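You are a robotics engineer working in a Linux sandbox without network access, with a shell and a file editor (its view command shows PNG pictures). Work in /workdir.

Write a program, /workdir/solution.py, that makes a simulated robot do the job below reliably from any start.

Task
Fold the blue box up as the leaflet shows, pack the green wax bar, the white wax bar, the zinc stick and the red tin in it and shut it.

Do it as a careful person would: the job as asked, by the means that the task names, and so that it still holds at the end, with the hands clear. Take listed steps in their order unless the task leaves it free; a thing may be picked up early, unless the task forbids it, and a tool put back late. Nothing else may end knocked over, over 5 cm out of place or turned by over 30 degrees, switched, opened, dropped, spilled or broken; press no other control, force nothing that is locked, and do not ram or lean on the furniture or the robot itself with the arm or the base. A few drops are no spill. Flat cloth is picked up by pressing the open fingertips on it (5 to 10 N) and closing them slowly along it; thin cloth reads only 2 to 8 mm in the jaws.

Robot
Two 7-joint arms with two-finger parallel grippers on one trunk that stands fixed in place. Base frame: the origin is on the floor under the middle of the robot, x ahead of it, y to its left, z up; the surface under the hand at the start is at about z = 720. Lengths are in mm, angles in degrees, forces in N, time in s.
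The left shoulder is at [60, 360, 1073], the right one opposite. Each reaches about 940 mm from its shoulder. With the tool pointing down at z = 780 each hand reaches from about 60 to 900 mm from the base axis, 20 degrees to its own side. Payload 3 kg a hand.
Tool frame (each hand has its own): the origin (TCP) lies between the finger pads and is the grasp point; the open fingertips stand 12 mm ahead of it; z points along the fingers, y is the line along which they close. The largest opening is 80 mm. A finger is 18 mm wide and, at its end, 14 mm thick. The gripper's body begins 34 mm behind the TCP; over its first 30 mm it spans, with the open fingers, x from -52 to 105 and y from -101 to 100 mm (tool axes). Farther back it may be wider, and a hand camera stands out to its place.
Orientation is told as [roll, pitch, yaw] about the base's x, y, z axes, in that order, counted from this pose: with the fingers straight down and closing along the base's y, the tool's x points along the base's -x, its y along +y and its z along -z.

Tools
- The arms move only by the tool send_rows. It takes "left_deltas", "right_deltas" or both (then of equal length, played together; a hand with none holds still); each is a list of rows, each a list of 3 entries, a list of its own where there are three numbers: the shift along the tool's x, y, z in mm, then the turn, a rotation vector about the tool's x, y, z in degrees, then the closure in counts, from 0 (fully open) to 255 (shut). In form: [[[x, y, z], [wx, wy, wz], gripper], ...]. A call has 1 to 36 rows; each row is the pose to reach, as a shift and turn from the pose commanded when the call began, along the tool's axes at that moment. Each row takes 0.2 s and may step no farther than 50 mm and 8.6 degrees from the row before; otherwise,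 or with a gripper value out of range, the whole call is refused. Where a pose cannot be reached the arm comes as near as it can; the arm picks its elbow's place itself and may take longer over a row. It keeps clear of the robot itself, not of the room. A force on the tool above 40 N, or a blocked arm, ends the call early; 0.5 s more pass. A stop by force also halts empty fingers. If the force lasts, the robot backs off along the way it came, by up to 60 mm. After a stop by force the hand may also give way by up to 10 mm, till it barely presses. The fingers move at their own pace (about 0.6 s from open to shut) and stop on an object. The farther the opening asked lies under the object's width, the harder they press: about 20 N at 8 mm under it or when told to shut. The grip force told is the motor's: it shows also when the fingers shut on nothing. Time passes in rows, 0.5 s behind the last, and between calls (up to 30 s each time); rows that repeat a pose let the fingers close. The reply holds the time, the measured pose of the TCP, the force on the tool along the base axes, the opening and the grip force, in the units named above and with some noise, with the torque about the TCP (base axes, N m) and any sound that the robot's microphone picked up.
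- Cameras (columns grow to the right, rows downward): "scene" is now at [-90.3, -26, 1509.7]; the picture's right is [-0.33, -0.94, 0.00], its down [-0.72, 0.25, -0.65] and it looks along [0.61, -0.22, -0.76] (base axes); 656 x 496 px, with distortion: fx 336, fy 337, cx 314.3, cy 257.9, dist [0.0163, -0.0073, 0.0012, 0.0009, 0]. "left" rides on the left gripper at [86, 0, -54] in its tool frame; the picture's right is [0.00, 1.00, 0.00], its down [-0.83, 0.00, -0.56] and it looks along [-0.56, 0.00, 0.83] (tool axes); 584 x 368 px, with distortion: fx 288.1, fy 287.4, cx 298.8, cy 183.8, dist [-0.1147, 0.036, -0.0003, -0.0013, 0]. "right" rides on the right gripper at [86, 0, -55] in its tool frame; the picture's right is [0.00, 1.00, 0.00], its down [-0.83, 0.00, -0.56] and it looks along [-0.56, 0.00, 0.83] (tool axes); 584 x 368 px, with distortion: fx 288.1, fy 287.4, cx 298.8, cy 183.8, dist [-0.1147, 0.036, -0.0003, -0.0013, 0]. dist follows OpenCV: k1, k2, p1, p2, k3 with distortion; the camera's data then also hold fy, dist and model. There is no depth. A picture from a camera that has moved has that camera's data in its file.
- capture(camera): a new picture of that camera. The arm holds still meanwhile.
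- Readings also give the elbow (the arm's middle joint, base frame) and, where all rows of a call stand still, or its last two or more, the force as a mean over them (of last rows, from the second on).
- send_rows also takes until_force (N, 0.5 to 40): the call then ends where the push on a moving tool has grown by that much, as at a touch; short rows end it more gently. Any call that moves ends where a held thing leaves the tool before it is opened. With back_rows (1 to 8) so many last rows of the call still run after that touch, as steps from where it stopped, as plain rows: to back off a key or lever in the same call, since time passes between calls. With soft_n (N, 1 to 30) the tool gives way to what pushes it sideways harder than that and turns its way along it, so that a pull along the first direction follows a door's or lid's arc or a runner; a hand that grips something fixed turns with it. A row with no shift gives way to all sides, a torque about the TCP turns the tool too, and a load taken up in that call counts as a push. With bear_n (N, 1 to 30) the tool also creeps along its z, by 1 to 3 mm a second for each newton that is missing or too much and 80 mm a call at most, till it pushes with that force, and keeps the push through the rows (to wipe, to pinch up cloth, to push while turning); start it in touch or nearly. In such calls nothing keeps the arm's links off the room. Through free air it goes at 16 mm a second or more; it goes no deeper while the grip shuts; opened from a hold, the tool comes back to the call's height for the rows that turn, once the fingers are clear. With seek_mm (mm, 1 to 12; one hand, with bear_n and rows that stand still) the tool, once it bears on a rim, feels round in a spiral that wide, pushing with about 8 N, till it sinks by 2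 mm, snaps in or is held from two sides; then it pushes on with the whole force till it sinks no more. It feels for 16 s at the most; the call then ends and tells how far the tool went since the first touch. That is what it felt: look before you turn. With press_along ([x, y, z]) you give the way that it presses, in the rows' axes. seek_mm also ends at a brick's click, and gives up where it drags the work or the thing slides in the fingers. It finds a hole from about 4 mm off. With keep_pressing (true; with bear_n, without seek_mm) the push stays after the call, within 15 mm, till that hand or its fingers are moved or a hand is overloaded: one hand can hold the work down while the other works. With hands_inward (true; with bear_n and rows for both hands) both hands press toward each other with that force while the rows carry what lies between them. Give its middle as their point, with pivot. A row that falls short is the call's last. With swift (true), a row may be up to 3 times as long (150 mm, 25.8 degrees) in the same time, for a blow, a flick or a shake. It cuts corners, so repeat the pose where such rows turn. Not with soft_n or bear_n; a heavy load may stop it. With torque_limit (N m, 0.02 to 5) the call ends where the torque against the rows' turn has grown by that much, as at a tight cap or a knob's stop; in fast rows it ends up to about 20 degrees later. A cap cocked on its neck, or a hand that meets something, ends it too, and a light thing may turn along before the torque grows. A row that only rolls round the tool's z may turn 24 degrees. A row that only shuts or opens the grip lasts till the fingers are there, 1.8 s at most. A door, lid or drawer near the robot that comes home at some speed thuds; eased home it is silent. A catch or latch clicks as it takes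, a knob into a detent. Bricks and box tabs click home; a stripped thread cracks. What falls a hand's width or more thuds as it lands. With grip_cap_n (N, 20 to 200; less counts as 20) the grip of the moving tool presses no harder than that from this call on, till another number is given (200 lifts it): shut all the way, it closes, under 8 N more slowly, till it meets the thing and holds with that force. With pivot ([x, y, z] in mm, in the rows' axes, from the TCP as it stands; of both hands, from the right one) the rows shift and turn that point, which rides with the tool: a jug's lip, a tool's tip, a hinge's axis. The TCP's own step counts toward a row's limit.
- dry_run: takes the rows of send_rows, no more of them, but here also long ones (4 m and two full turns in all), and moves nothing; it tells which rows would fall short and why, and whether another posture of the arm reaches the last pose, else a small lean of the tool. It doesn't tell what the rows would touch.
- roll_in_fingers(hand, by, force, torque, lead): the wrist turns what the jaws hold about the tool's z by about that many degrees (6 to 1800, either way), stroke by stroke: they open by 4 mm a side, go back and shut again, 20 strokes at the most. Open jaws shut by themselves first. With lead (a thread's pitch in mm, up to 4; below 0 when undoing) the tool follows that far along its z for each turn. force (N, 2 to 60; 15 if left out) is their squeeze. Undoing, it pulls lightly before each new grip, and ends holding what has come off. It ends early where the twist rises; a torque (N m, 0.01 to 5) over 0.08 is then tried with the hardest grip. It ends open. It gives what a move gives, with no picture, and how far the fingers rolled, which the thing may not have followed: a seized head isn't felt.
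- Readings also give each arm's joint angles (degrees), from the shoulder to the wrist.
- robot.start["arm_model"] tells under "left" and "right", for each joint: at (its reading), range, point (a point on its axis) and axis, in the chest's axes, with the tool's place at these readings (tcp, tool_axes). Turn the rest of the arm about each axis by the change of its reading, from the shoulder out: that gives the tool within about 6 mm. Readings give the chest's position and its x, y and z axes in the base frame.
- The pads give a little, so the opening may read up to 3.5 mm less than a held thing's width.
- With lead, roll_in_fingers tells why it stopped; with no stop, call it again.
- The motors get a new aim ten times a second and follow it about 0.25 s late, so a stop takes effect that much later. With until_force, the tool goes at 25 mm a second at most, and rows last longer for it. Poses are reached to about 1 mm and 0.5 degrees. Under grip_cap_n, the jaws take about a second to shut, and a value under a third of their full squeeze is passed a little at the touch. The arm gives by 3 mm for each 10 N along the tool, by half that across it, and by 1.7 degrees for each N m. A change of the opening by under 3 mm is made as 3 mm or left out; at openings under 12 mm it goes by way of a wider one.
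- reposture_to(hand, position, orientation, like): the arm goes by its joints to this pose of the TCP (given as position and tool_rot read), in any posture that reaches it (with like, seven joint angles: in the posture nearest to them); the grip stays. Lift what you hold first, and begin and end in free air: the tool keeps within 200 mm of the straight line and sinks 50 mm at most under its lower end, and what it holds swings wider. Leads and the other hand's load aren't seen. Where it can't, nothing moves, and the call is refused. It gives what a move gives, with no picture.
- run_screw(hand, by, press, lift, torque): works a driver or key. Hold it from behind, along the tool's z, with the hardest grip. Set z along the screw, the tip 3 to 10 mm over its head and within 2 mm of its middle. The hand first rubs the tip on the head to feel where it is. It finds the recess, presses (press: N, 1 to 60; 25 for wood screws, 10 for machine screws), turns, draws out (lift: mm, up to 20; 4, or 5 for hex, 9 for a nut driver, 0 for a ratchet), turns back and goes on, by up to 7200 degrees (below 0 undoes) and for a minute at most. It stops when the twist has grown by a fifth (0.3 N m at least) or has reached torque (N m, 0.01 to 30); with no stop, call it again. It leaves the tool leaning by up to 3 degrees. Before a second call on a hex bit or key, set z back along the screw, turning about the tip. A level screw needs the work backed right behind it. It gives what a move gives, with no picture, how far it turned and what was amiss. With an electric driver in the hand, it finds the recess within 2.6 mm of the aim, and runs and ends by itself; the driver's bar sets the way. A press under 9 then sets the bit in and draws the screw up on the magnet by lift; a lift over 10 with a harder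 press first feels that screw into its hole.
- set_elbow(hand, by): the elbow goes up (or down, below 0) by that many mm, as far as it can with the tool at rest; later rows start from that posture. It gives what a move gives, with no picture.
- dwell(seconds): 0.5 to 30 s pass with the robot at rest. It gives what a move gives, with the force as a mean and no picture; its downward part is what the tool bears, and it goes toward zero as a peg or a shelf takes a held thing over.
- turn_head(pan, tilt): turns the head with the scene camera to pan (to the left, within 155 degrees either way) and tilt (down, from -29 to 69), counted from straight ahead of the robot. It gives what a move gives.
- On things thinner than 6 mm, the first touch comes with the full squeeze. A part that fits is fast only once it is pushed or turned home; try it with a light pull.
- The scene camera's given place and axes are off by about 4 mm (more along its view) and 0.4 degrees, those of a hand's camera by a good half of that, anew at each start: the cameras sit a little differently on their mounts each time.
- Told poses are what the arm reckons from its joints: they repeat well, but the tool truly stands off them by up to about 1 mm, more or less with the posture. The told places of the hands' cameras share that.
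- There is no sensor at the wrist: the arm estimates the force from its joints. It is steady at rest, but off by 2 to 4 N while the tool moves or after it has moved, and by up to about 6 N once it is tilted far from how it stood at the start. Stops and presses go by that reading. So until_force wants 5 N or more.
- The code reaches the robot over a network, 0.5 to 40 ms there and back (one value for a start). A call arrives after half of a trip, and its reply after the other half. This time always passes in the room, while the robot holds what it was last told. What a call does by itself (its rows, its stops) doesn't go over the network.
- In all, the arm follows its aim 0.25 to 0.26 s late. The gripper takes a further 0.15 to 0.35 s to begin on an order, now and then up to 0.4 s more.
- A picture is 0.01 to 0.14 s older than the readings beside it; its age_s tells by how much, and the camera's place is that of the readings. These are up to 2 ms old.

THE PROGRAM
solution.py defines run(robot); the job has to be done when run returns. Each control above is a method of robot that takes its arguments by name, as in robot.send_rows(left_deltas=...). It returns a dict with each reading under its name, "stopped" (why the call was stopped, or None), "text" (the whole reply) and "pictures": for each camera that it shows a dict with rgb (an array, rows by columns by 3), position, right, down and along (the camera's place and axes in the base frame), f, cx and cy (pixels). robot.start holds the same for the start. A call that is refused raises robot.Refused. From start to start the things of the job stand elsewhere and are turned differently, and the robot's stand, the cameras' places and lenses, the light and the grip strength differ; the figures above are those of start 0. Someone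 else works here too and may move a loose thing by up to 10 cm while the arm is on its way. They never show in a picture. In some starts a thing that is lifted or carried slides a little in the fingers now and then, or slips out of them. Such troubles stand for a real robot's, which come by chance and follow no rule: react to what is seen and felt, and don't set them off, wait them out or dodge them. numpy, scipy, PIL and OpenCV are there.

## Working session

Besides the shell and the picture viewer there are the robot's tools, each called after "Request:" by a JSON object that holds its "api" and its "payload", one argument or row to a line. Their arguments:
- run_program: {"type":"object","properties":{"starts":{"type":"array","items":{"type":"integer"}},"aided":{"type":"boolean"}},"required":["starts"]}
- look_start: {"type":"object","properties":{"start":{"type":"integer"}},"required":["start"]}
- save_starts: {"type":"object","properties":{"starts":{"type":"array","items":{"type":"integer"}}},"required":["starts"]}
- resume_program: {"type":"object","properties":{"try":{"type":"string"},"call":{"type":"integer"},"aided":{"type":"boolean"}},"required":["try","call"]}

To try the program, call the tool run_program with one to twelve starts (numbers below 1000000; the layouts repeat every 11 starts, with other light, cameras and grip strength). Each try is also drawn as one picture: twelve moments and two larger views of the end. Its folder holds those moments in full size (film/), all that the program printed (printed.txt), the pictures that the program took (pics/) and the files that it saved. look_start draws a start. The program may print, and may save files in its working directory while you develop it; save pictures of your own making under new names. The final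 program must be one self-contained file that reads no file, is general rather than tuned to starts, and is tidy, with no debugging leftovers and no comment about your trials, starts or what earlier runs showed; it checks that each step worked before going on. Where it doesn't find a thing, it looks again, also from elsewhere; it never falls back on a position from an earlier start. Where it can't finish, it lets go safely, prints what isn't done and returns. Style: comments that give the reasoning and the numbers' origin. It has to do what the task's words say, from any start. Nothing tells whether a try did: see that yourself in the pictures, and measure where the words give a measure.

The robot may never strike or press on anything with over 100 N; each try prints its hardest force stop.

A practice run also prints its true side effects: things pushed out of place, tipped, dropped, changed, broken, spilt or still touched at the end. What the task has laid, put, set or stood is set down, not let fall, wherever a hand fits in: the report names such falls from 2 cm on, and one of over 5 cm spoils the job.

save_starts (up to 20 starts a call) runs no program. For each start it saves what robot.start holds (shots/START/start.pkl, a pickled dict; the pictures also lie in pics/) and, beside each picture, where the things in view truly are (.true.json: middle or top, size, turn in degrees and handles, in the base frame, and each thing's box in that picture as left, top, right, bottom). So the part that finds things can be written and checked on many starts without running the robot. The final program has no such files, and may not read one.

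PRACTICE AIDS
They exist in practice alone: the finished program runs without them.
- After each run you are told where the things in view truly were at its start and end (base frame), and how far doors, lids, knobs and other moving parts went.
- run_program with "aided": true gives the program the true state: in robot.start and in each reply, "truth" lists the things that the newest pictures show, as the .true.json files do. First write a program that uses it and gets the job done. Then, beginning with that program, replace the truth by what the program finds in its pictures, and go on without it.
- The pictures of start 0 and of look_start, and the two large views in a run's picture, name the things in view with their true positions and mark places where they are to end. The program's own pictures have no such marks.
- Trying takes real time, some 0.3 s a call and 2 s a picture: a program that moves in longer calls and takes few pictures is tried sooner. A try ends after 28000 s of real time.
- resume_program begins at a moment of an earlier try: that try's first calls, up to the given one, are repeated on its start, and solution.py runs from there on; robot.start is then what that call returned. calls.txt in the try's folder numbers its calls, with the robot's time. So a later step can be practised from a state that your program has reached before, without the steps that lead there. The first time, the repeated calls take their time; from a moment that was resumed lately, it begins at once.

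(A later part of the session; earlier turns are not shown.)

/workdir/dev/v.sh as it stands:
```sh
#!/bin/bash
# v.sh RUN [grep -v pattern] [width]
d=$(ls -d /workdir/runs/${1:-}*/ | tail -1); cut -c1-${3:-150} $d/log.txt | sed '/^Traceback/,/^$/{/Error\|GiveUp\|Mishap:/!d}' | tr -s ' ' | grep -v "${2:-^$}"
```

```bash
cd /workdir && ls && wc -l src/* && dev/v.sh 071
```

```text
__pycache__
dev
pics
runs
shots
solution.py
src
start0
   75 src/1_head.py
  154 src/2_arm.py
  298 src/3_vision.py
  155 src/4_plan.py
  421 src/5_fold.py
  530 src/6_job.py
 1633 total
##### raise the sides call 115 t230
look 117 a0.95 [549.5 -199.2 -166.0] S0/67 | true [550 -198 -166] S0/66
thing 123 white 0.59 [635.6 19.8] err [-0.4 -1.2] 1 z 732.0
thing 125 red t 0.33 [429.2 -24.3] err [-0.8 -1.3] -0 z 731.0
look 127 a0.95 [549.8 -199.3 -166.0] S-2/66 | true [550 -198 -166] S0/66
== the left side folded t248
 bear 133 (-50.0 2.7) (39.6 0.1) w75.6/75 g2 F -2 1 27 [549 -198 -166] S0/66
 bite 134 (-50.1 2.6) (37.8 0.2) w74.0/63 g19 F -1 2 27 [549 -198 -166] S0/66
 s15 135 (-50.1 1.2) (36.5 10.0) w73.0/63 g20 F 2 -0 27 [549 -198 -166] S15/66
 s27 136 (-49.9 0.6) (33.5 18.2) w71.2/63 g17 F 3 0 28 [549 -198 -166] S28/66
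 s40 137 (-49.3 1.0) (28.0 26.4) w67.4/63 g13 F 4 -1 24 [549 -198 -166] S42/66
 bear 142 (-50.1 2.7) (41.2 0.5) w77.4/76 g1 F -3 0 25 [544 -200 -166] S21/66
 bite 143 (-47.0 2.5) (36.0 0.6) w69.0/65 g14 F -5 0 28 [545 -199 -166] S21/66
 s43 144 (-46.9 0.4) (29.2 15.7) w63.6/62 g5 F 3 2 22 [545 -199 -166] S48/66
 s63 145 (-46.7 0.1) (19.5 25.3) w56.8/58 g0 F 3 1 23 [545 -199 -166] S69/66
 s84 146 (-46.7 0.3) (7.5 30.9) w48.2/51 g0 F 4 -0 23 [545 -199 -166] S88/66
 s103 147 (-45.1 1.0) (-6.5 20.3) w29.2/30 g0 F 0 1 21 [546 -199 -166] S116/66
 s122 148 (-47.2 1.3) (-10.4 16.6) w25.8/27 g0 F 5 1 18 [544 -200 -166] S125/66
look 156 a0.99 [541.5 -201.5 -165.7] S75/66 | true [542 -200 -166] S73/66
thing 162 white 0.59 [635.7 19.3] err [-0.3 -1.7] 1 z 732.0
thing 164 red t 0.33 [429.1 -24.3] err [-0.9 -1.3] -0 z 731.0
look 167 a0.99 [541.9 -201.5 -165.8] S75/66 | true [542 -200 -166] S73/66
== the sides upright t337
 overbend 0.5 184 r [-77.2 34.4 26.3] F [-2 2 12] w 0.0 [542 -200 -166] S155/66 FE-52/0 BE-53/?
 overbend -0.1 194 r [78.6 35.5 27.2] F [ 9 3 10] w 0.0 [545 -199 -165] S91/149 FE-23/-29 BE?/-30
look 204 a0.92 [544.0 -200.3 -165.2] S92/88 | true [544 -199 -165] S91/88 FE-23/? BE-23/-13
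##### fold the front ears in call 204 t410
look 206 a0.91 [543.7 -200.0 -165.2] S92/88 FE106/17 | true [544 -199 -165] S91/88 FE-23/? BE-23/-13
== the front ears folded in t412
thing 213 white 0.59 [635.6 19.5] err [-0.4 -1.5] 1 z 732.0
thing 215 red t 0.33 [429.2 -24.1] err [-0.8 -1.1] -0 z 731.0
 ear 228 l [ 69.5 -50.3 38.2] F [-1 2 -2] w 0.0 [544 -199 -165] S?/77 FE?/152 BE-23/-13
look 240 a0.92 [543.6 -199.9 -165.2] S92/88 FE106/89 | true [544 -199 -165] S91/88 FE-23/89 BE-23/-13
##### roll the front wall over call 240 t478
look 242 a0.92 [543.8 -200.1 -165.3] S92/88 FE106/89 F1/0/0 | true [544 -199 -165] S91/88 FE-23/89 BE-23/-13
== the front wall rolled over and locked t479
thing 249 white 0.59 [635.6 19.9] err [-0.4 -1.1] 0 z 732.0
thing 251 red t 0.33 [429.2 -24.3] err [-0.8 -1.3] -0 z 731.0
 bear 260 (-47.0 3.4) (41.8 0.8) w74.8/75 g0 F 3 -1 29 [545 -203 -165] S91/88 FE-23/89
 bite 261 (-44.7 3.2) (40.8 0.6) w71.6/63 g18 F 8 -3 29 [545 -203 -165] S91/88 FE-23/89
 s15 262 (-44.8 2.0) (39.6 10.7) w70.8/63 g19 F 7 -1 28 [545 -203 -165] S91/88 FE-23/89 F0/7/7
 s29 263 (-44.9 1.6) (35.7 20.4) w68.8/63 g17 F 3 1 23 [545 -203 -165] S91/88 FE-23/89 F0/14/15
 s42 264 (-44.2 1.8) (30.5 28.1) w65.2/63 g7 F 5 1 27 [545 -203 -165] S91/88 FE-23/89 F-0/13/31
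look 272 a0.90 [544.5 -204.0 -164.9] S92/88 FE106/89 F-0/3/19 | true [545 -203 -165] S91/88 FE-23/89 BE-23/-13
== the front wall rolled over and locked t544
thing 279 white 0.59 [635.4 19.5] err [-0.6 -1.5] 0 z 732.0
thing 281 red t 0.33 [429.6 -24.7] err [-0.4 -1.7] -0 z 731.0
 roll 292 l [ 0.9 -165.7 15.3] F [ 5 -2 0] w 0.0 [545 -203 -165] S91/88 FE-23/89 F1/2/13 BE-23/-13
 roll 293 l [ 0.3 -164.8 15.3] F [ 1 -4 0] w 0.0 [545 -203 -165] S91/88 FE-23/89 F-0/2/14 BE-23/-13
 roll 294 l [ 0.1 -164.5 15.4] F [ 1 -6 1] w 0.0 [545 -203 -165] S91/88 FE-23/89 F-0/2/14 BE-23/-13
 roll 295 l [ -0.7 -155.7 33.9] F [ 2 -5 0] w 0.0 [545 -203 -165] S91/88 FE-23/89 F10/10/25 BE-23/-13
 roll 296 l [ -0.4 -134.1 57.9] F [ 1 -6 1] w 0.0 [546 -203 -165] S91/88 FE-23/89 F33/13/29 BE-23/-13
 roll 297 l [ -0. -85.1 71.7] F [ 1 -2 6] w 0.0 [546 -203 -165] S87/88 FE-36/89 F70/17/38 BE-23/-13
 roll 298 l [ -0.2 -98.8 61.5] F [ 0 -1 4] w 35.6 [546 -203 -165] S80/88 FE-35/89 F77/12/30 BE-23/-13
 roll 299 l [ -0.4 -80.5 56.1] F [ 0 -6 3] w 35.2 [546 -203 -165] S79/88 FE-37/89 F86/22/35 BE-23/-13
 roll 300 l [ -1. -71.3 55.5] F [ 0 -4 4] w 35.2 [546 -204 -165] S77/88 FE-37/89 F89/36/34 BE-23/-13 B1/?
 roll 301 l [ -0.3 -64.2 52.6] F [ 1 -2 3] w 35.4 [546 -204 -165] S76/88 FE-37/90 F90/51/33 BE-23/-13 B1/?
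 roll 305 l [ -0.5 -59.1 49.5] F [ 0 -1 3] w 35.6 [548 -206 -166] S73/88 FE-32/90 F91/67/32 BE?/-13
 roll 306 l [ -0.7 -57.3 44.1] F [1 0 5] w 31.6 [547 -205 -166] S73/89 FE-32/90 F90/85/32 BE?/-13
 roll 307 l [ -0.5 -53.2 37.5] F [2 0 3] w 31.8 [547 -205 -166] S71/90 FE-32/90 F90/96/32 BE?/-13
 roll 308 l [ -0.5 -52.7 31.6] F [0 1 3] w 31.8 [548 -205 -166] S71/90 FE-32/90 F90/98/37 BE?/-13
 roll 309 l [ -0.7 -53.4 23.6] F [ 1 -1 4] w 32.4 [547 -205 -166] S71/90 FE-32/90 F90/98/43 BE?/-13
 ! 310 stopped in row 5 (left hand): the held thing left the tool; the commanded pose is now the measured one
 roll 311 l [ -0.4 -57.6 22.6] F [0 1 2] w 24.4 [548 -205 -165] S72/89 FE-34/89 F88/87/71 BE?/-13
 roll 312 l [ 0.4 -60.4 22.8] F [2 1 2] w 17.6 [548 -205 -165] S72/89 FE-35/89 F88/80/87 BE?/-13
 ! 313 stopped in row 3 (left hand): the held thing left the tool; the commanded pose is now the measured one
 roll 314 l [ 0.6 -63.8 21.5] F [ 1 1 -1] w 12.4 [548 -205 -165] S72/89 FE-34/90 F89/79/100 BE?/-13
 ! 315 heard: click, click
 roll 315 l [ -0.1 -64.6 21.6] F [1 0 0] w 9.2 [548 -204 -165] S72/89 FE-34/90 F90/80/100 BE?/-13
 roll 316 l [ 0. -64.6 21.6] F [ 1 0 -1] w 59.8 [549 -205 -165] S72/89 FE-33/90 F89/80/99 BE?/-13
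look 322 a0.62 [549.2 -206.5 -165.1] S92/88 FE106/89 F85/88/93 | true [549 -205 -165] S72/89 FE-33/90 F89/80/99 BE-22/-13
look 324 a0.62 [549.0 -206.8 -165.1] S92/88 FE106/89 F84/88/93 | true [549 -205 -165] S72/89 FE-33/90 F89/80/99 BE-22/-13
look 326 a0.62 [549.2 -206.8 -165.1] S92/88 FE106/89 F84/88/93 | true [549 -205 -165] S72/89 FE-33/90 F89/80/99 BE-22/-13
look 331 a0.57 [551.4 -206.1 -165.7] S76/100 FE106/89 F85/88/93 | true [549 -205 -165] S72/? FE-33/? F89/80/99 BE-22/-13
 raise GiveUp("the box does not look as it should")
<run_path>.GiveUp: the box does not look as it should
```

```bash
cd /workdir && cat src/1_head.py src/2_arm.py
```

```text
"""Fold the blue mailer box, pack four things in it and shut it.

The leaflet's way: sides up, front ears in, front wall up and rolled over until
its tabs sit in the floor's slots, back ears in, back wall up, wings and flap
folded, lid shut with wings and flap inside.

A crease keeps only about 0.6 of the angle it was bent to, so a panel that has
to stand by itself is bent to some 150 degrees. The flap is left springy on
purpose: wedged against the front wall, it is what holds the lid shut.

Units are mm, degrees, N and s. Box frame: origin on the table under the middle
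of the floor, y toward the lid, z up.
"""
import re
from contextlib import suppress

import cv2
import numpy as np
from scipy.ndimage import distance_transform_edt, label, map_coordinates
from scipy.optimize import minimize
from scipy.spatial import KDTree
from scipy.spatial.transform import Rotation

TABLE = 720.0
X, Y, Z = np.eye(3)
SHOULDER = {"left": np.array([60.0, 360.0]), "right": np.array([60.0, -360.0])}
TIP, FINGER = 12.0, 14.0  # a fingertip's lead over the TCP, and its thickness
DOWN = np.diag([-1.0, 1.0, -1.0])  # the tool's axes at roll = pitch = yaw = 0
CAMERA = np.array([86.0, 0.0, -55.0])  # the hand camera, in the tool frame
GIVE = np.array([0.3, 0.3, 0.42])  # how far an arm and the card under it yield, mm per N
SET_TIME = 7.0  # a held crease takes its set with a time constant of about 3 s


class Mishap(Exception):
    """A step went wrong in a way that a new look and another go may mend."""


class GiveUp(Exception):
    """The job cannot be finished."""


def sin(angle):
    return np.sin(np.radians(angle))


def cos(angle):
    return np.cos(np.radians(angle))


def bearing(v):
    return np.degrees(np.arctan2(v[1], v[0]))


def wrap(angle):
    return (angle + 180) % 360 - 180


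def norm(v):
    return np.linalg.norm(v, axis=-1)


def rot(axis, angle):
    return cv2.Rodrigues(np.radians(angle) * np.asarray(axis, float))[0]


def upright(camera_side):
    """Tool axes with the fingers straight down and the hand camera on that side."""
    return np.stack([camera_side, np.cross(-Z, camera_side), -Z], axis=1)


def leaning(camera_side, angle):
    """As upright, with the wrist leaning toward the camera's side by that angle."""
    return upright(camera_side) @ rot(Y, -angle)


# ---------------------------------------------------------------- the arms

class Link:
    """The robot, its newest readings and its two hands."""

    def __init__(self, robot):
        self.robot, self.reply = robot, robot.start
        self.left, self.right = Hand(self, "left"), Hand(self, "right")


class Hand:
    """One arm, driven by poses in the base frame: (p, R, jaw) is its command."""

    def __init__(self, link, name):
        self.link, self.robot, self.name = link, link.robot, name
        self.side = 1 if name == "right" else -1
        self.p, self.R = self.pose()
        self.jaw = self.read("gripper_width")
        self.zero = np.zeros(3)

    def read(self, what):
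        return self.link.reply[f"{self.name}_{what}"]

    def pose(self):
        turn = Rotation.from_euler("xyz", self.read("tool_rot"), degrees=True)
        return np.array(self.read("position"), float), turn.as_matrix() @ DOWN

    def point(self, in_tool):
        """Where a point of the tool is measured to be."""
        p, R = self.pose()
        return p + R @ in_tool

    def tare(self):
        self.zero = np.array(self.read("contact_force"), float)

    def force(self):
        return self.read("contact_force") - self.zero

    def path(self, way, step=40.0, turn=8.0, hold=0, holding=False, **options):
        """Go through poses (p, R, jaw); R and jaw may be None or left out.

        Card that gives way between the jaws also reads as a held thing leaving
        the tool, so that stop counts as a mishap only when holding is set.
        """
        poses = [(self.p, self.R, self.jaw)]
        for goal in way:
            p0, R0, _ = last = poses[-1]
            p, R, jaw = (old if new is None else new
                         for new, old in zip((*goal, None, None), last))
            swing = Rotation.from_matrix(R0.T @ R).as_rotvec(degrees=True)
            count = int(max(1, np.ceil(norm(p - p0) / step), np.ceil(norm(swing) / turn)))
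            poses += [(p0 + (p - p0) * k, R0 @ rot(swing, k), jaw)
                      for k in np.arange(1, count + 1) / count]
        poses = poses[1:] + poses[-1:] * hold
        while poses:
            batch = poses[:36]
            rows = [[(self.R.T @ (p - self.p)).tolist(),
                     Rotation.from_matrix(self.R.T @ R).as_rotvec(degrees=True).tolist(),
                     int(round(np.clip(255 * (1 - jaw / 80), 0, 255)))] for p, R, jaw in batch]
            reply = self.robot.send_rows(**{self.name + "_deltas": rows}, **options)
            self.link.reply = reply
            self.p, self.R, self.jaw = batch[-1]
            played = len(batch)
            if reply["stopped"] or "out of reach" in reply["text"]:
                self.p, self.R = self.pose()
                why = reply["stopped"] or f"a pose is out of the {self.name} arm's reach"
                row = re.search(r"row (\d+).*held thing", why)
                if holding or not row:
                    self.jaw = self.jaw if holding else self.read("gripper_width")
                    raise Mishap(why)
                played = max(1, int(row.group(1)) - 1)
            poses = poses[played:]

    def move(self, p, R=None, jaw=None, **options):
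        self.path([(p, R, jaw)], **options)

    def set_jaw(self, jaw, **options):
        """Open or shut on the spot; the first row lasts until the fingers are there."""
        self.move(None, None, jaw, hold=2, **options)
        return self.read("gripper_width")

    def dwell(self, seconds):
        self.link.reply = self.robot.dwell(seconds=seconds)

    def press(self, force):
        """Settle on a push straight down, with no sideways load left."""
        for trial in range(4):
            lack = force * Z - self.force()
            if trial and abs(lack[2]) < 2.5 and norm(lack[:2]) < 3.5:
                break
            self.move(self.p - GIVE * lack, step=4, hold=2)

    def hold_down(self, point, camera_side, lean, jaw, force=24.0):
        """Pin the card to the table with the fingertips, the wrist leaning out of the way."""
        R, corner = leaning(camera_side, lean), np.array([9, 0, TIP])
        p = point - R @ corner
        self.fly(p + 70 * Z, R, jaw)
        self.move(p + 8 * Z, hold=2)
        self.tare()
        self.move(p - 2 * Z, step=3, hold=2)
        self.press(force)
        if abs(self.point(corner)[2] - point[2]) > 6:
            raise Mishap(f"the {self.name} hand found no hold on the box")

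    def lower_to(self, p):
        """Go down to p, or until the load touches; tell how far short of p that was."""
        try:
            self.move(p, step=5, hold=1, holding=True, until_force=7)
        except Mishap as mishap:
            if "force on the tool changed" not in str(mishap):
                raise
        return self.pose()[0][2] - p[2]

    def rise(self, height):
        """Take off any push gently, then go straight up to that height over the table."""
        p = self.pose()[0]
        if p[2] - self.p[2] > 2:
            self.move(p + 4 * Z, step=4)
        if self.p[2] < TABLE + height - 1:
            self.move(np.array([*self.p[:2], TABLE + height]))

    def twist(self, p, R):
        """How far that pose turns the last joint from the middle of its +-164 degrees.

        The hand is mounted 45 degrees off that middle.
        """
        Q = R @ DOWN
        yaw = bearing([Q[0, 0] + Q[1, 1], Q[1, 0] - Q[0, 1]])
        return wrap(yaw - bearing(p[:2] - SHOULDER[self.name]) - 45 * self.side)

    def fly(self, p, R, jaw=None, height=110.0):
        """Travel at that height to the spot over p, and leave the descent to the caller.

        The posture asked for swings the elbow outward, so the two wrists can
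        work close together.
        """
        self.rise(min(height, 130))
        if jaw is not None and abs(jaw - self.read("gripper_width")) > 1.5:
            self.move(None, None, jaw, grip_cap_n=200)
        top = np.array([*p[:2], max(p[2], TABLE + height)])
        swing = self.side * bearing(p[:2] - SHOULDER[self.name])
        like = [swing - 35, 25, 35, 120, -21, 35, -45 - self.side * self.twist(p, R)]
        angles = Rotation.from_matrix(R @ DOWN).as_euler("xyz", degrees=True)
        try:
            self.link.reply = self.robot.reposture_to(
                hand=self.name, position=top.tolist(), orientation=angles.tolist(), like=like)
        except self.robot.Refused as refusal:
            raise Mishap(f"the {self.name} arm cannot get there: {refusal}") from None
        self.p, self.R = top, R
        if self.link.reply["stopped"]:
            self.p, self.R = self.pose()
            raise Mishap(self.link.reply["stopped"])
```

```bash
cd /workdir && cat src/3_vision.py
```

```text
# ---------------------------------------------------------------- pictures

class Picture:
    """A camera picture with its colours scaled so that the grey table reads 1, 1, 1."""

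    def __init__(self, data, bias=0.0):
        self.data = data
        self.eye = np.array(data["position"], float) + bias
        self.axes = np.array([data["right"], data["down"], data["along"]], float)
        rgb = np.asarray(data["rgb"], np.float32) + 4
        grey = (rgb.min(2) > 0.72 * rgb.max(2)) & (rgb.mean(2) > 85) & (rgb.mean(2) < 225)
        self.rgb = rgb / (np.median(rgb[grey], axis=0) if grey.any() else 150)
        red, green, blue = self.shares()
        # The card's blue share tops its red share by 0.3; teal cloth has as much green as blue.
        self.blue = ramp(blue - red, 0.05, 0.21) * ramp(blue - green, 0.02, 0.05)

    def shares(self):
        return np.moveaxis(self.rgb / self.rgb.sum(2, keepdims=True), 2, 0)

    def project(self, points):
        d = (points - self.eye) @ self.axes.T
        x, y = np.moveaxis(np.clip(d[..., :2] / np.maximum(d[..., 2:], 1), -2, 2), -1, 0)
        k1, k2, p1, p2, k3 = self.data["dist"]
        r2 = x * x + y * y
        k = 1 + r2 * (k1 + r2 * (k2 + r2 * k3))
        u = x * k + 2 * p1 * x * y + p2 * (r2 + 2 * x * x)
        v = y * k + p1 * (r2 + 2 * y * y) + 2 * p2 * x * y
        return np.stack([self.data["f"] * u + self.data["cx"],
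                         self.data["fy"] * v + self.data["cy"]], axis=-1)

    def sample(self, image, points):
        """The image's values where those points show, and 0 outside the picture."""
        u, v = np.moveaxis(self.project(points), -1, 0)
        return map_coordinates(image.astype(np.float32, copy=False), [v, u], order=1)


def ramp(value, low, high):
    return np.clip((value - low) / (high - low), 0, 1)


# Maps of the table top cover all that lies in front of the robot.
CELL, CORNER = 3.0, np.array([150.0, -1150.0])
GRID = np.stack(np.meshgrid(np.arange(CORNER[0], 1650, CELL), np.arange(CORNER[1], 750, CELL),
                            [TABLE], indexing="ij"), axis=-1)[:, :, 0]


def stamp(polygons, shape, corner):
    """A map that is 1 inside those convex polygons."""
    image = np.zeros(shape, np.float32)
    for polygon in polygons:
        cells = (polygon[:, :2] - corner)[:, ::-1] / CELL
        cv2.fillConvexPoly(image, np.round(16 * cells).astype(np.int32), 1, shift=4)
    return image


def best_match(evidence, template_at, yaws, region=1):
    """The score, x, y and yaw at which a turned template suits a map best."""
    found = []
    for yaw in yaws:
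        score = cv2.filter2D(evidence, -1, template_at(yaw), borderType=cv2.BORDER_CONSTANT)
        score *= region
        cell = np.unravel_index(score.argmax(), score.shape)
        found.append((score[cell], *GRID[cell][:2], float(yaw)))
    return max(found)


# ---------------------------------------------------------------- the box

CARD = 3.0  # the creases lie at half of this thickness
HALF_X, HALF_Y, WALL, LID = 91.5, 69.0, 39.0, 128.0


class Panel:
    """A panel of the flat blank: its outline runs along its crease and out from it."""

    def __init__(self, parent, hinge, out, outline, along=X):
        self.parent, self.hinge, self.out = parent, np.array([*hinge, CARD / 2]), out
        self.width = max(w for _, w in outline)
        self.outline = np.array([self.hinge + s * along + w * out for s, w in outline])


def even(*half):
    return [*half, *((-s, w) for s, w in reversed(half))]


# The blank as measured in pictures of it lying flat.
SIDES = {"left": -1, "right": 1}
PANELS = {
    "floor": Panel(None, (0, -HALF_Y), Y, even((HALF_X, 0), (HALF_X, 2 * HALF_Y))),
    "front wall": Panel("floor", (0, -HALF_Y), -Y, even((92.5, 0), (92.5, WALL))),
    "wall top": Panel("front wall", (0, -108), -Y, even((89, 0), (89, 7))),
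    "inner wall": Panel("wall top", (0, -115), -Y, even((89, 0), (86.5, 37))),
    "back wall": Panel("floor", (0, HALF_Y), Y, even((92.5, 0), (92.5, WALL))),
    "lid": Panel("back wall", (0, 108), Y, even((87, 0), (87, LID))),
    "lid flap": Panel("lid", (0, 236), Y, even((82, 0), (70, 30))),
}
for _side, _x in SIDES.items():
    PANELS[f"{_side} side"] = Panel("floor", (_x * HALF_X, 0), _x * X,
                                    even((66.5, 0), (66.5, WALL)), Y)
    PANELS[f"{_side} tab"] = Panel("inner wall", (_x * 50, -152), -Y, even((18, 0), (18, 3)))
    PANELS[f"{_side} lid wing"] = Panel("lid", (_x * 87, 108), _x * X, [
        (5, 0), (9, 10), (18, 19), (41, 31), (110, 31), (121, 0)], Y)
    for _end, _y, _w in (("front", -1, 50), ("back", 1, 46)):
        PANELS[f"{_side} {_end} ear"] = Panel(f"{_side} side", (_x * HALF_X, _y * 66.5), _y * Y, [
            (3.5, 0), (3.5, _w), (25, _w), (37.5, _w - 15), (37.5, 0)], _x * X)

# Creases that bend together, with the shapes they pass through from flat to finished.
SHAPES = {
    "front wall": (("front wall", "wall top", "inner wall"),
                   [(0, 0, 0), (0, 1, 8), (0, 3, 19), (12, 8, 28), (28, 18, 38), (42, 35, 45),
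                    (54, 52, 55), (68, 62, 62), (89, 88, 93)]),
    "back wall": (("back wall", "lid"),
                  [*((k, 0) for k in range(0, 54, 3)), *((54, k) for k in range(0, 57, 3)),
                   *((k, k + 3) for k in range(54, 90, 2))]),
}


class Box:
    """What is known of the box: x, y, z, yaw and the angle of each crease."""

    def __init__(self):
        self.state = dict.fromkeys(["x", "y", "z", "yaw", *PANELS], 0.0)

    def __getitem__(self, name):
        return self.state[name]

    @property
    def axes(self):
        return rot(Z, self["yaw"])

    def at(self, x, y, z=0.0):
        """A point of the box frame in the base frame."""
        return [self["x"], self["y"], TABLE + self["z"]] + self.axes @ [x, y, z]

    def sheets(self):
        """Each panel's outline and normal in the base frame."""
        frames = {None: (self.axes, self.at(0, 0))}
        for name, panel in PANELS.items():
            R, origin = frames[panel.parent]
            bend = rot([panel.out[1], -panel.out[0], 0], self[name])
            R, origin = frames[name] = R @ bend, origin + R @ (panel.hinge - bend @ panel.hinge)
            yield origin + panel.outline @ R.T, R[:, 2]

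    def render(self, picture):
        """Where the picture should be blue: on the card's faces, but not on its cut edges."""
        fine, (rows, columns), layers = 3, picture.blue.shape, []
        for outline, normal in self.sheets():
            half = normal * CARD / 2 * np.sign(normal @ (picture.eye - outline[0]))
            pixels = picture.project(np.vstack([outline + half, outline - half]))
            pixels = np.round(16 * ((pixels + 0.5) * fine - 0.5)).astype(np.int32)
            level = round((outline[:, 2].mean() - TABLE - self["z"]) / 18)
            layers += [(level, 0, cv2.convexHull(pixels)), (level, 255, pixels[:len(outline)])]
        image = np.zeros((rows * fine, columns * fine), np.uint8)
        for _, shade, pixels in sorted(layers, key=lambda layer: layer[:2]):
            cv2.fillConvexPoly(image, pixels, shade, shift=4)
        return cv2.resize(image, (columns, rows), interpolation=cv2.INTER_AREA) / np.float32(255)

    def render_with(self, picture, name, value):
        kept, self.state[name] = self[name], value
        image = self.render(picture)
        self.state[name] = kept
        return image

    def search(self, picture, spread):
        """Find the box anywhere in the picture, turned by up to that much from its last yaw."""
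        plan = [outline - self.at(0, 0) for outline, _ in self.sheets()]

        def template(turn):
            return stamp([p @ rot(Z, turn).T for p in plan], (191, 191), -95 * CELL)

        evidence = picture.sample(1.6 * picture.blue - 0.6, GRID + CARD * Z)
        _, x, y, turn = best_match(evidence, template, np.arange(-spread, spread + 1, 5))
        self.state.update(x=x, y=y, yaw=self["yaw"] + turn)

    def scan(self, pictures, name):
        """Try a crease in every shape it can rest in; tell which pixels that can change."""
        names, shapes = SHAPES.get(name, ([name], np.arange(-6.0, 112, 2)[:, None]))
        misfits, images = [], []
        for shape in shapes:
            self.state.update(zip(names, shape))
            drawn = [self.render(picture) for picture in pictures]
            misfits.append(sum(np.square(d - p.blue).sum() for d, p in zip(drawn, pictures)))
            images.append(drawn[0])
        self.state.update(zip(names, shapes[np.argmin(misfits)]))
        return cv2.dilate(np.ptp(images, axis=0), np.ones((15, 15))) > 0.5

    def refine(self, picture, names, blurs, trusted=True):
        """Gauss-Newton on the blurred edges; those that a hand hides show no edge to pull at."""
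        for blur in blurs:
            def soft(image):
                return cv2.GaussianBlur(image, (0, 0), blur)

            seen, drawn = soft(picture.blue), soft(self.render(picture))
            near = (seen > 0.04) & (seen < 0.96) & trusted
            miss = (seen - drawn)[near]
            weight = np.clip(1 - (miss / 0.8) ** 2, 0, 1)
            slope = np.array([
                soft(self.render_with(picture, name, self[name] + 0.7)
                     - self.render_with(picture, name, self[name] - 0.7))[near] / 1.4
                for name in names]) * weight
            damping = 0.02 * np.eye(len(names))
            for name, change in zip(names, np.linalg.solve(slope @ slope.T + damping,
                                                           slope @ (miss * weight))):
                self.state[name] += np.clip(change, -3 * blur, 3 * blur)

    def fit(self, picture, bent):
        """Fit pose and angles, and tell whether that came off; bent creases may be anywhere."""
        unsure = np.any([self.scan([picture], name) for name in bent], axis=0)
        self.refine(picture, ["x", "y", "yaw"], (8, 8, 6, 4, 3, 2, 2), ~unsure)
        for name in bent:
            self.scan([picture], name)
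        # Panels that stand inside the outline show too little to be followed all the time.
        loose = [name for name in PANELS if name in bent or abs(self[name]) > 10
                 and not name.endswith(("ear", "top", "inner wall"))]
        self.refine(picture, ["x", "y", "yaw", *loose], (2, 1.5, 1, 1))
        return self.agreement(picture) > 0.7

    def agreement(self, picture):
        """The share of the expected edges that show within 2 pixels."""
        def edges(image, size):
            return cv2.morphologyEx(np.uint8(image > 0.5), cv2.MORPH_GRADIENT, np.ones((size, size)))

        drawn = edges(self.render(picture), 2)
        return (drawn & edges(picture.blue, 5)).sum() / max(drawn.sum(), 200)


# ---------------------------------------------------------------- the four things

class Thing:
    """A thing to pack: its size, its colour, and where it was seen last."""

    def __init__(self, name, size, colour):
        self.name, self.size, self.colour = name, np.array(size, float), colour
        self.round = size[0] == size[1]
        self.radius = size[0] / 2 if self.round else norm(self.size[:2]) / 2
        self.place, self.yaw = None, 0.0
        self.trail = ()  # where it was carried last, in case it fell on the way

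    def rim(self, yaw, grow=0.0):
        """Points around the top, counted from its middle and pushed out by that much."""
        angles = np.arange(0, 360, 4)
        rays = np.stack([cos(angles), sin(angles), 0 * angles], axis=1)
        if not self.round:
            rays /= abs(rays).max(axis=1, keepdims=True)
        return rays * (self.size / 2 + grow) @ rot(Z, yaw).T

    def own_colour(self, picture):
        red, green, blue = picture.shares()
        if self.colour == "green":
            return ramp(green - np.maximum(red, blue), 0.015, 0.05)
        if self.colour == "yellow":  # the wooden floor is redder
            return ramp(green - blue, 0.07, 0.15) * ramp(abs(red - green - 0.07), 0.1, 0.06)
        if self.colour == "red":  # the wooden floor is yellower
            return ramp(red - green, 0.1, 0.22) * ramp(green - blue, 0.1, 0.07)
        # White is what is lighter than the table within 100 mm of it.
        light = picture.rgb.min(2)
        reach = int(100 * picture.data["f"] / (picture.eye[2] - TABLE))
        ground = cv2.medianBlur(np.uint8(np.clip(100 * light, 85, 255)), 2 * min(reach, 100) + 1)
        return ramp(100 * light / ground, 1.08, 1.25) * ramp(green - blue, 0.05, 0.03)

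    def spot(self, picture, region, least=0.17):
        """Look for it in that region of the table; tell whether it is there."""
        def template(yaw):
            # Twice the weight on the surround keeps a corner of something larger from scoring.
            top, gap, outer = (stamp([self.rim(yaw, grow)], (51, 51), -25 * CELL)
                               for grow in (0, 9, 18))
            return top / top.sum() - 2 * (outer - gap) / (outer - gap).sum()

        evidence = picture.sample(self.own_colour(picture), GRID + 0.6 * self.size[2] * Z)
        score, x, y, yaw = best_match(evidence, template, [0] if self.round else range(0, 180, 15),
                                      region)
        self.score = score  # DEV
        # Print covers up to two thirds of a top.
        if score > least:
            self.place, self.yaw = np.array([x, y, TABLE]), yaw
        return score > least

    def measure(self, picture):
        """Fit the top's outline in a picture from close above."""
        red, _, blue = picture.shares()
        if self.round:
            top = ramp(red - blue, 0.03, 0.2)
        else:  # The band along one edge is as blue as the box, so it counts half.
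            top = np.maximum(self.own_colour(picture), 0.5 * ramp(blue - red, 0.05, 0.2))
        pose = np.array([*self.place[:2], self.yaw])

        def contrast(pose, band):
            middle = np.array([*pose[:2], TABLE + self.size[2]])
            grows = band * np.array([-1, -0.6, -0.2, 0.2, 0.6, 1])
            rims = middle + np.array([self.rim(pose[2], grow) for grow in grows])
            return np.sign(grows) @ picture.sample(top, rims).mean(axis=1)

        for band in (8, 3):
            pose = minimize(contrast, pose, (band,), "Nelder-Mead", options={
                "initial_simplex": pose + band / 2 * np.eye(4, 3), "xatol": 0.1, "fatol": 1}).x
        self.place, self.yaw = np.array([*pose[:2], TABLE]), pose[2]
```

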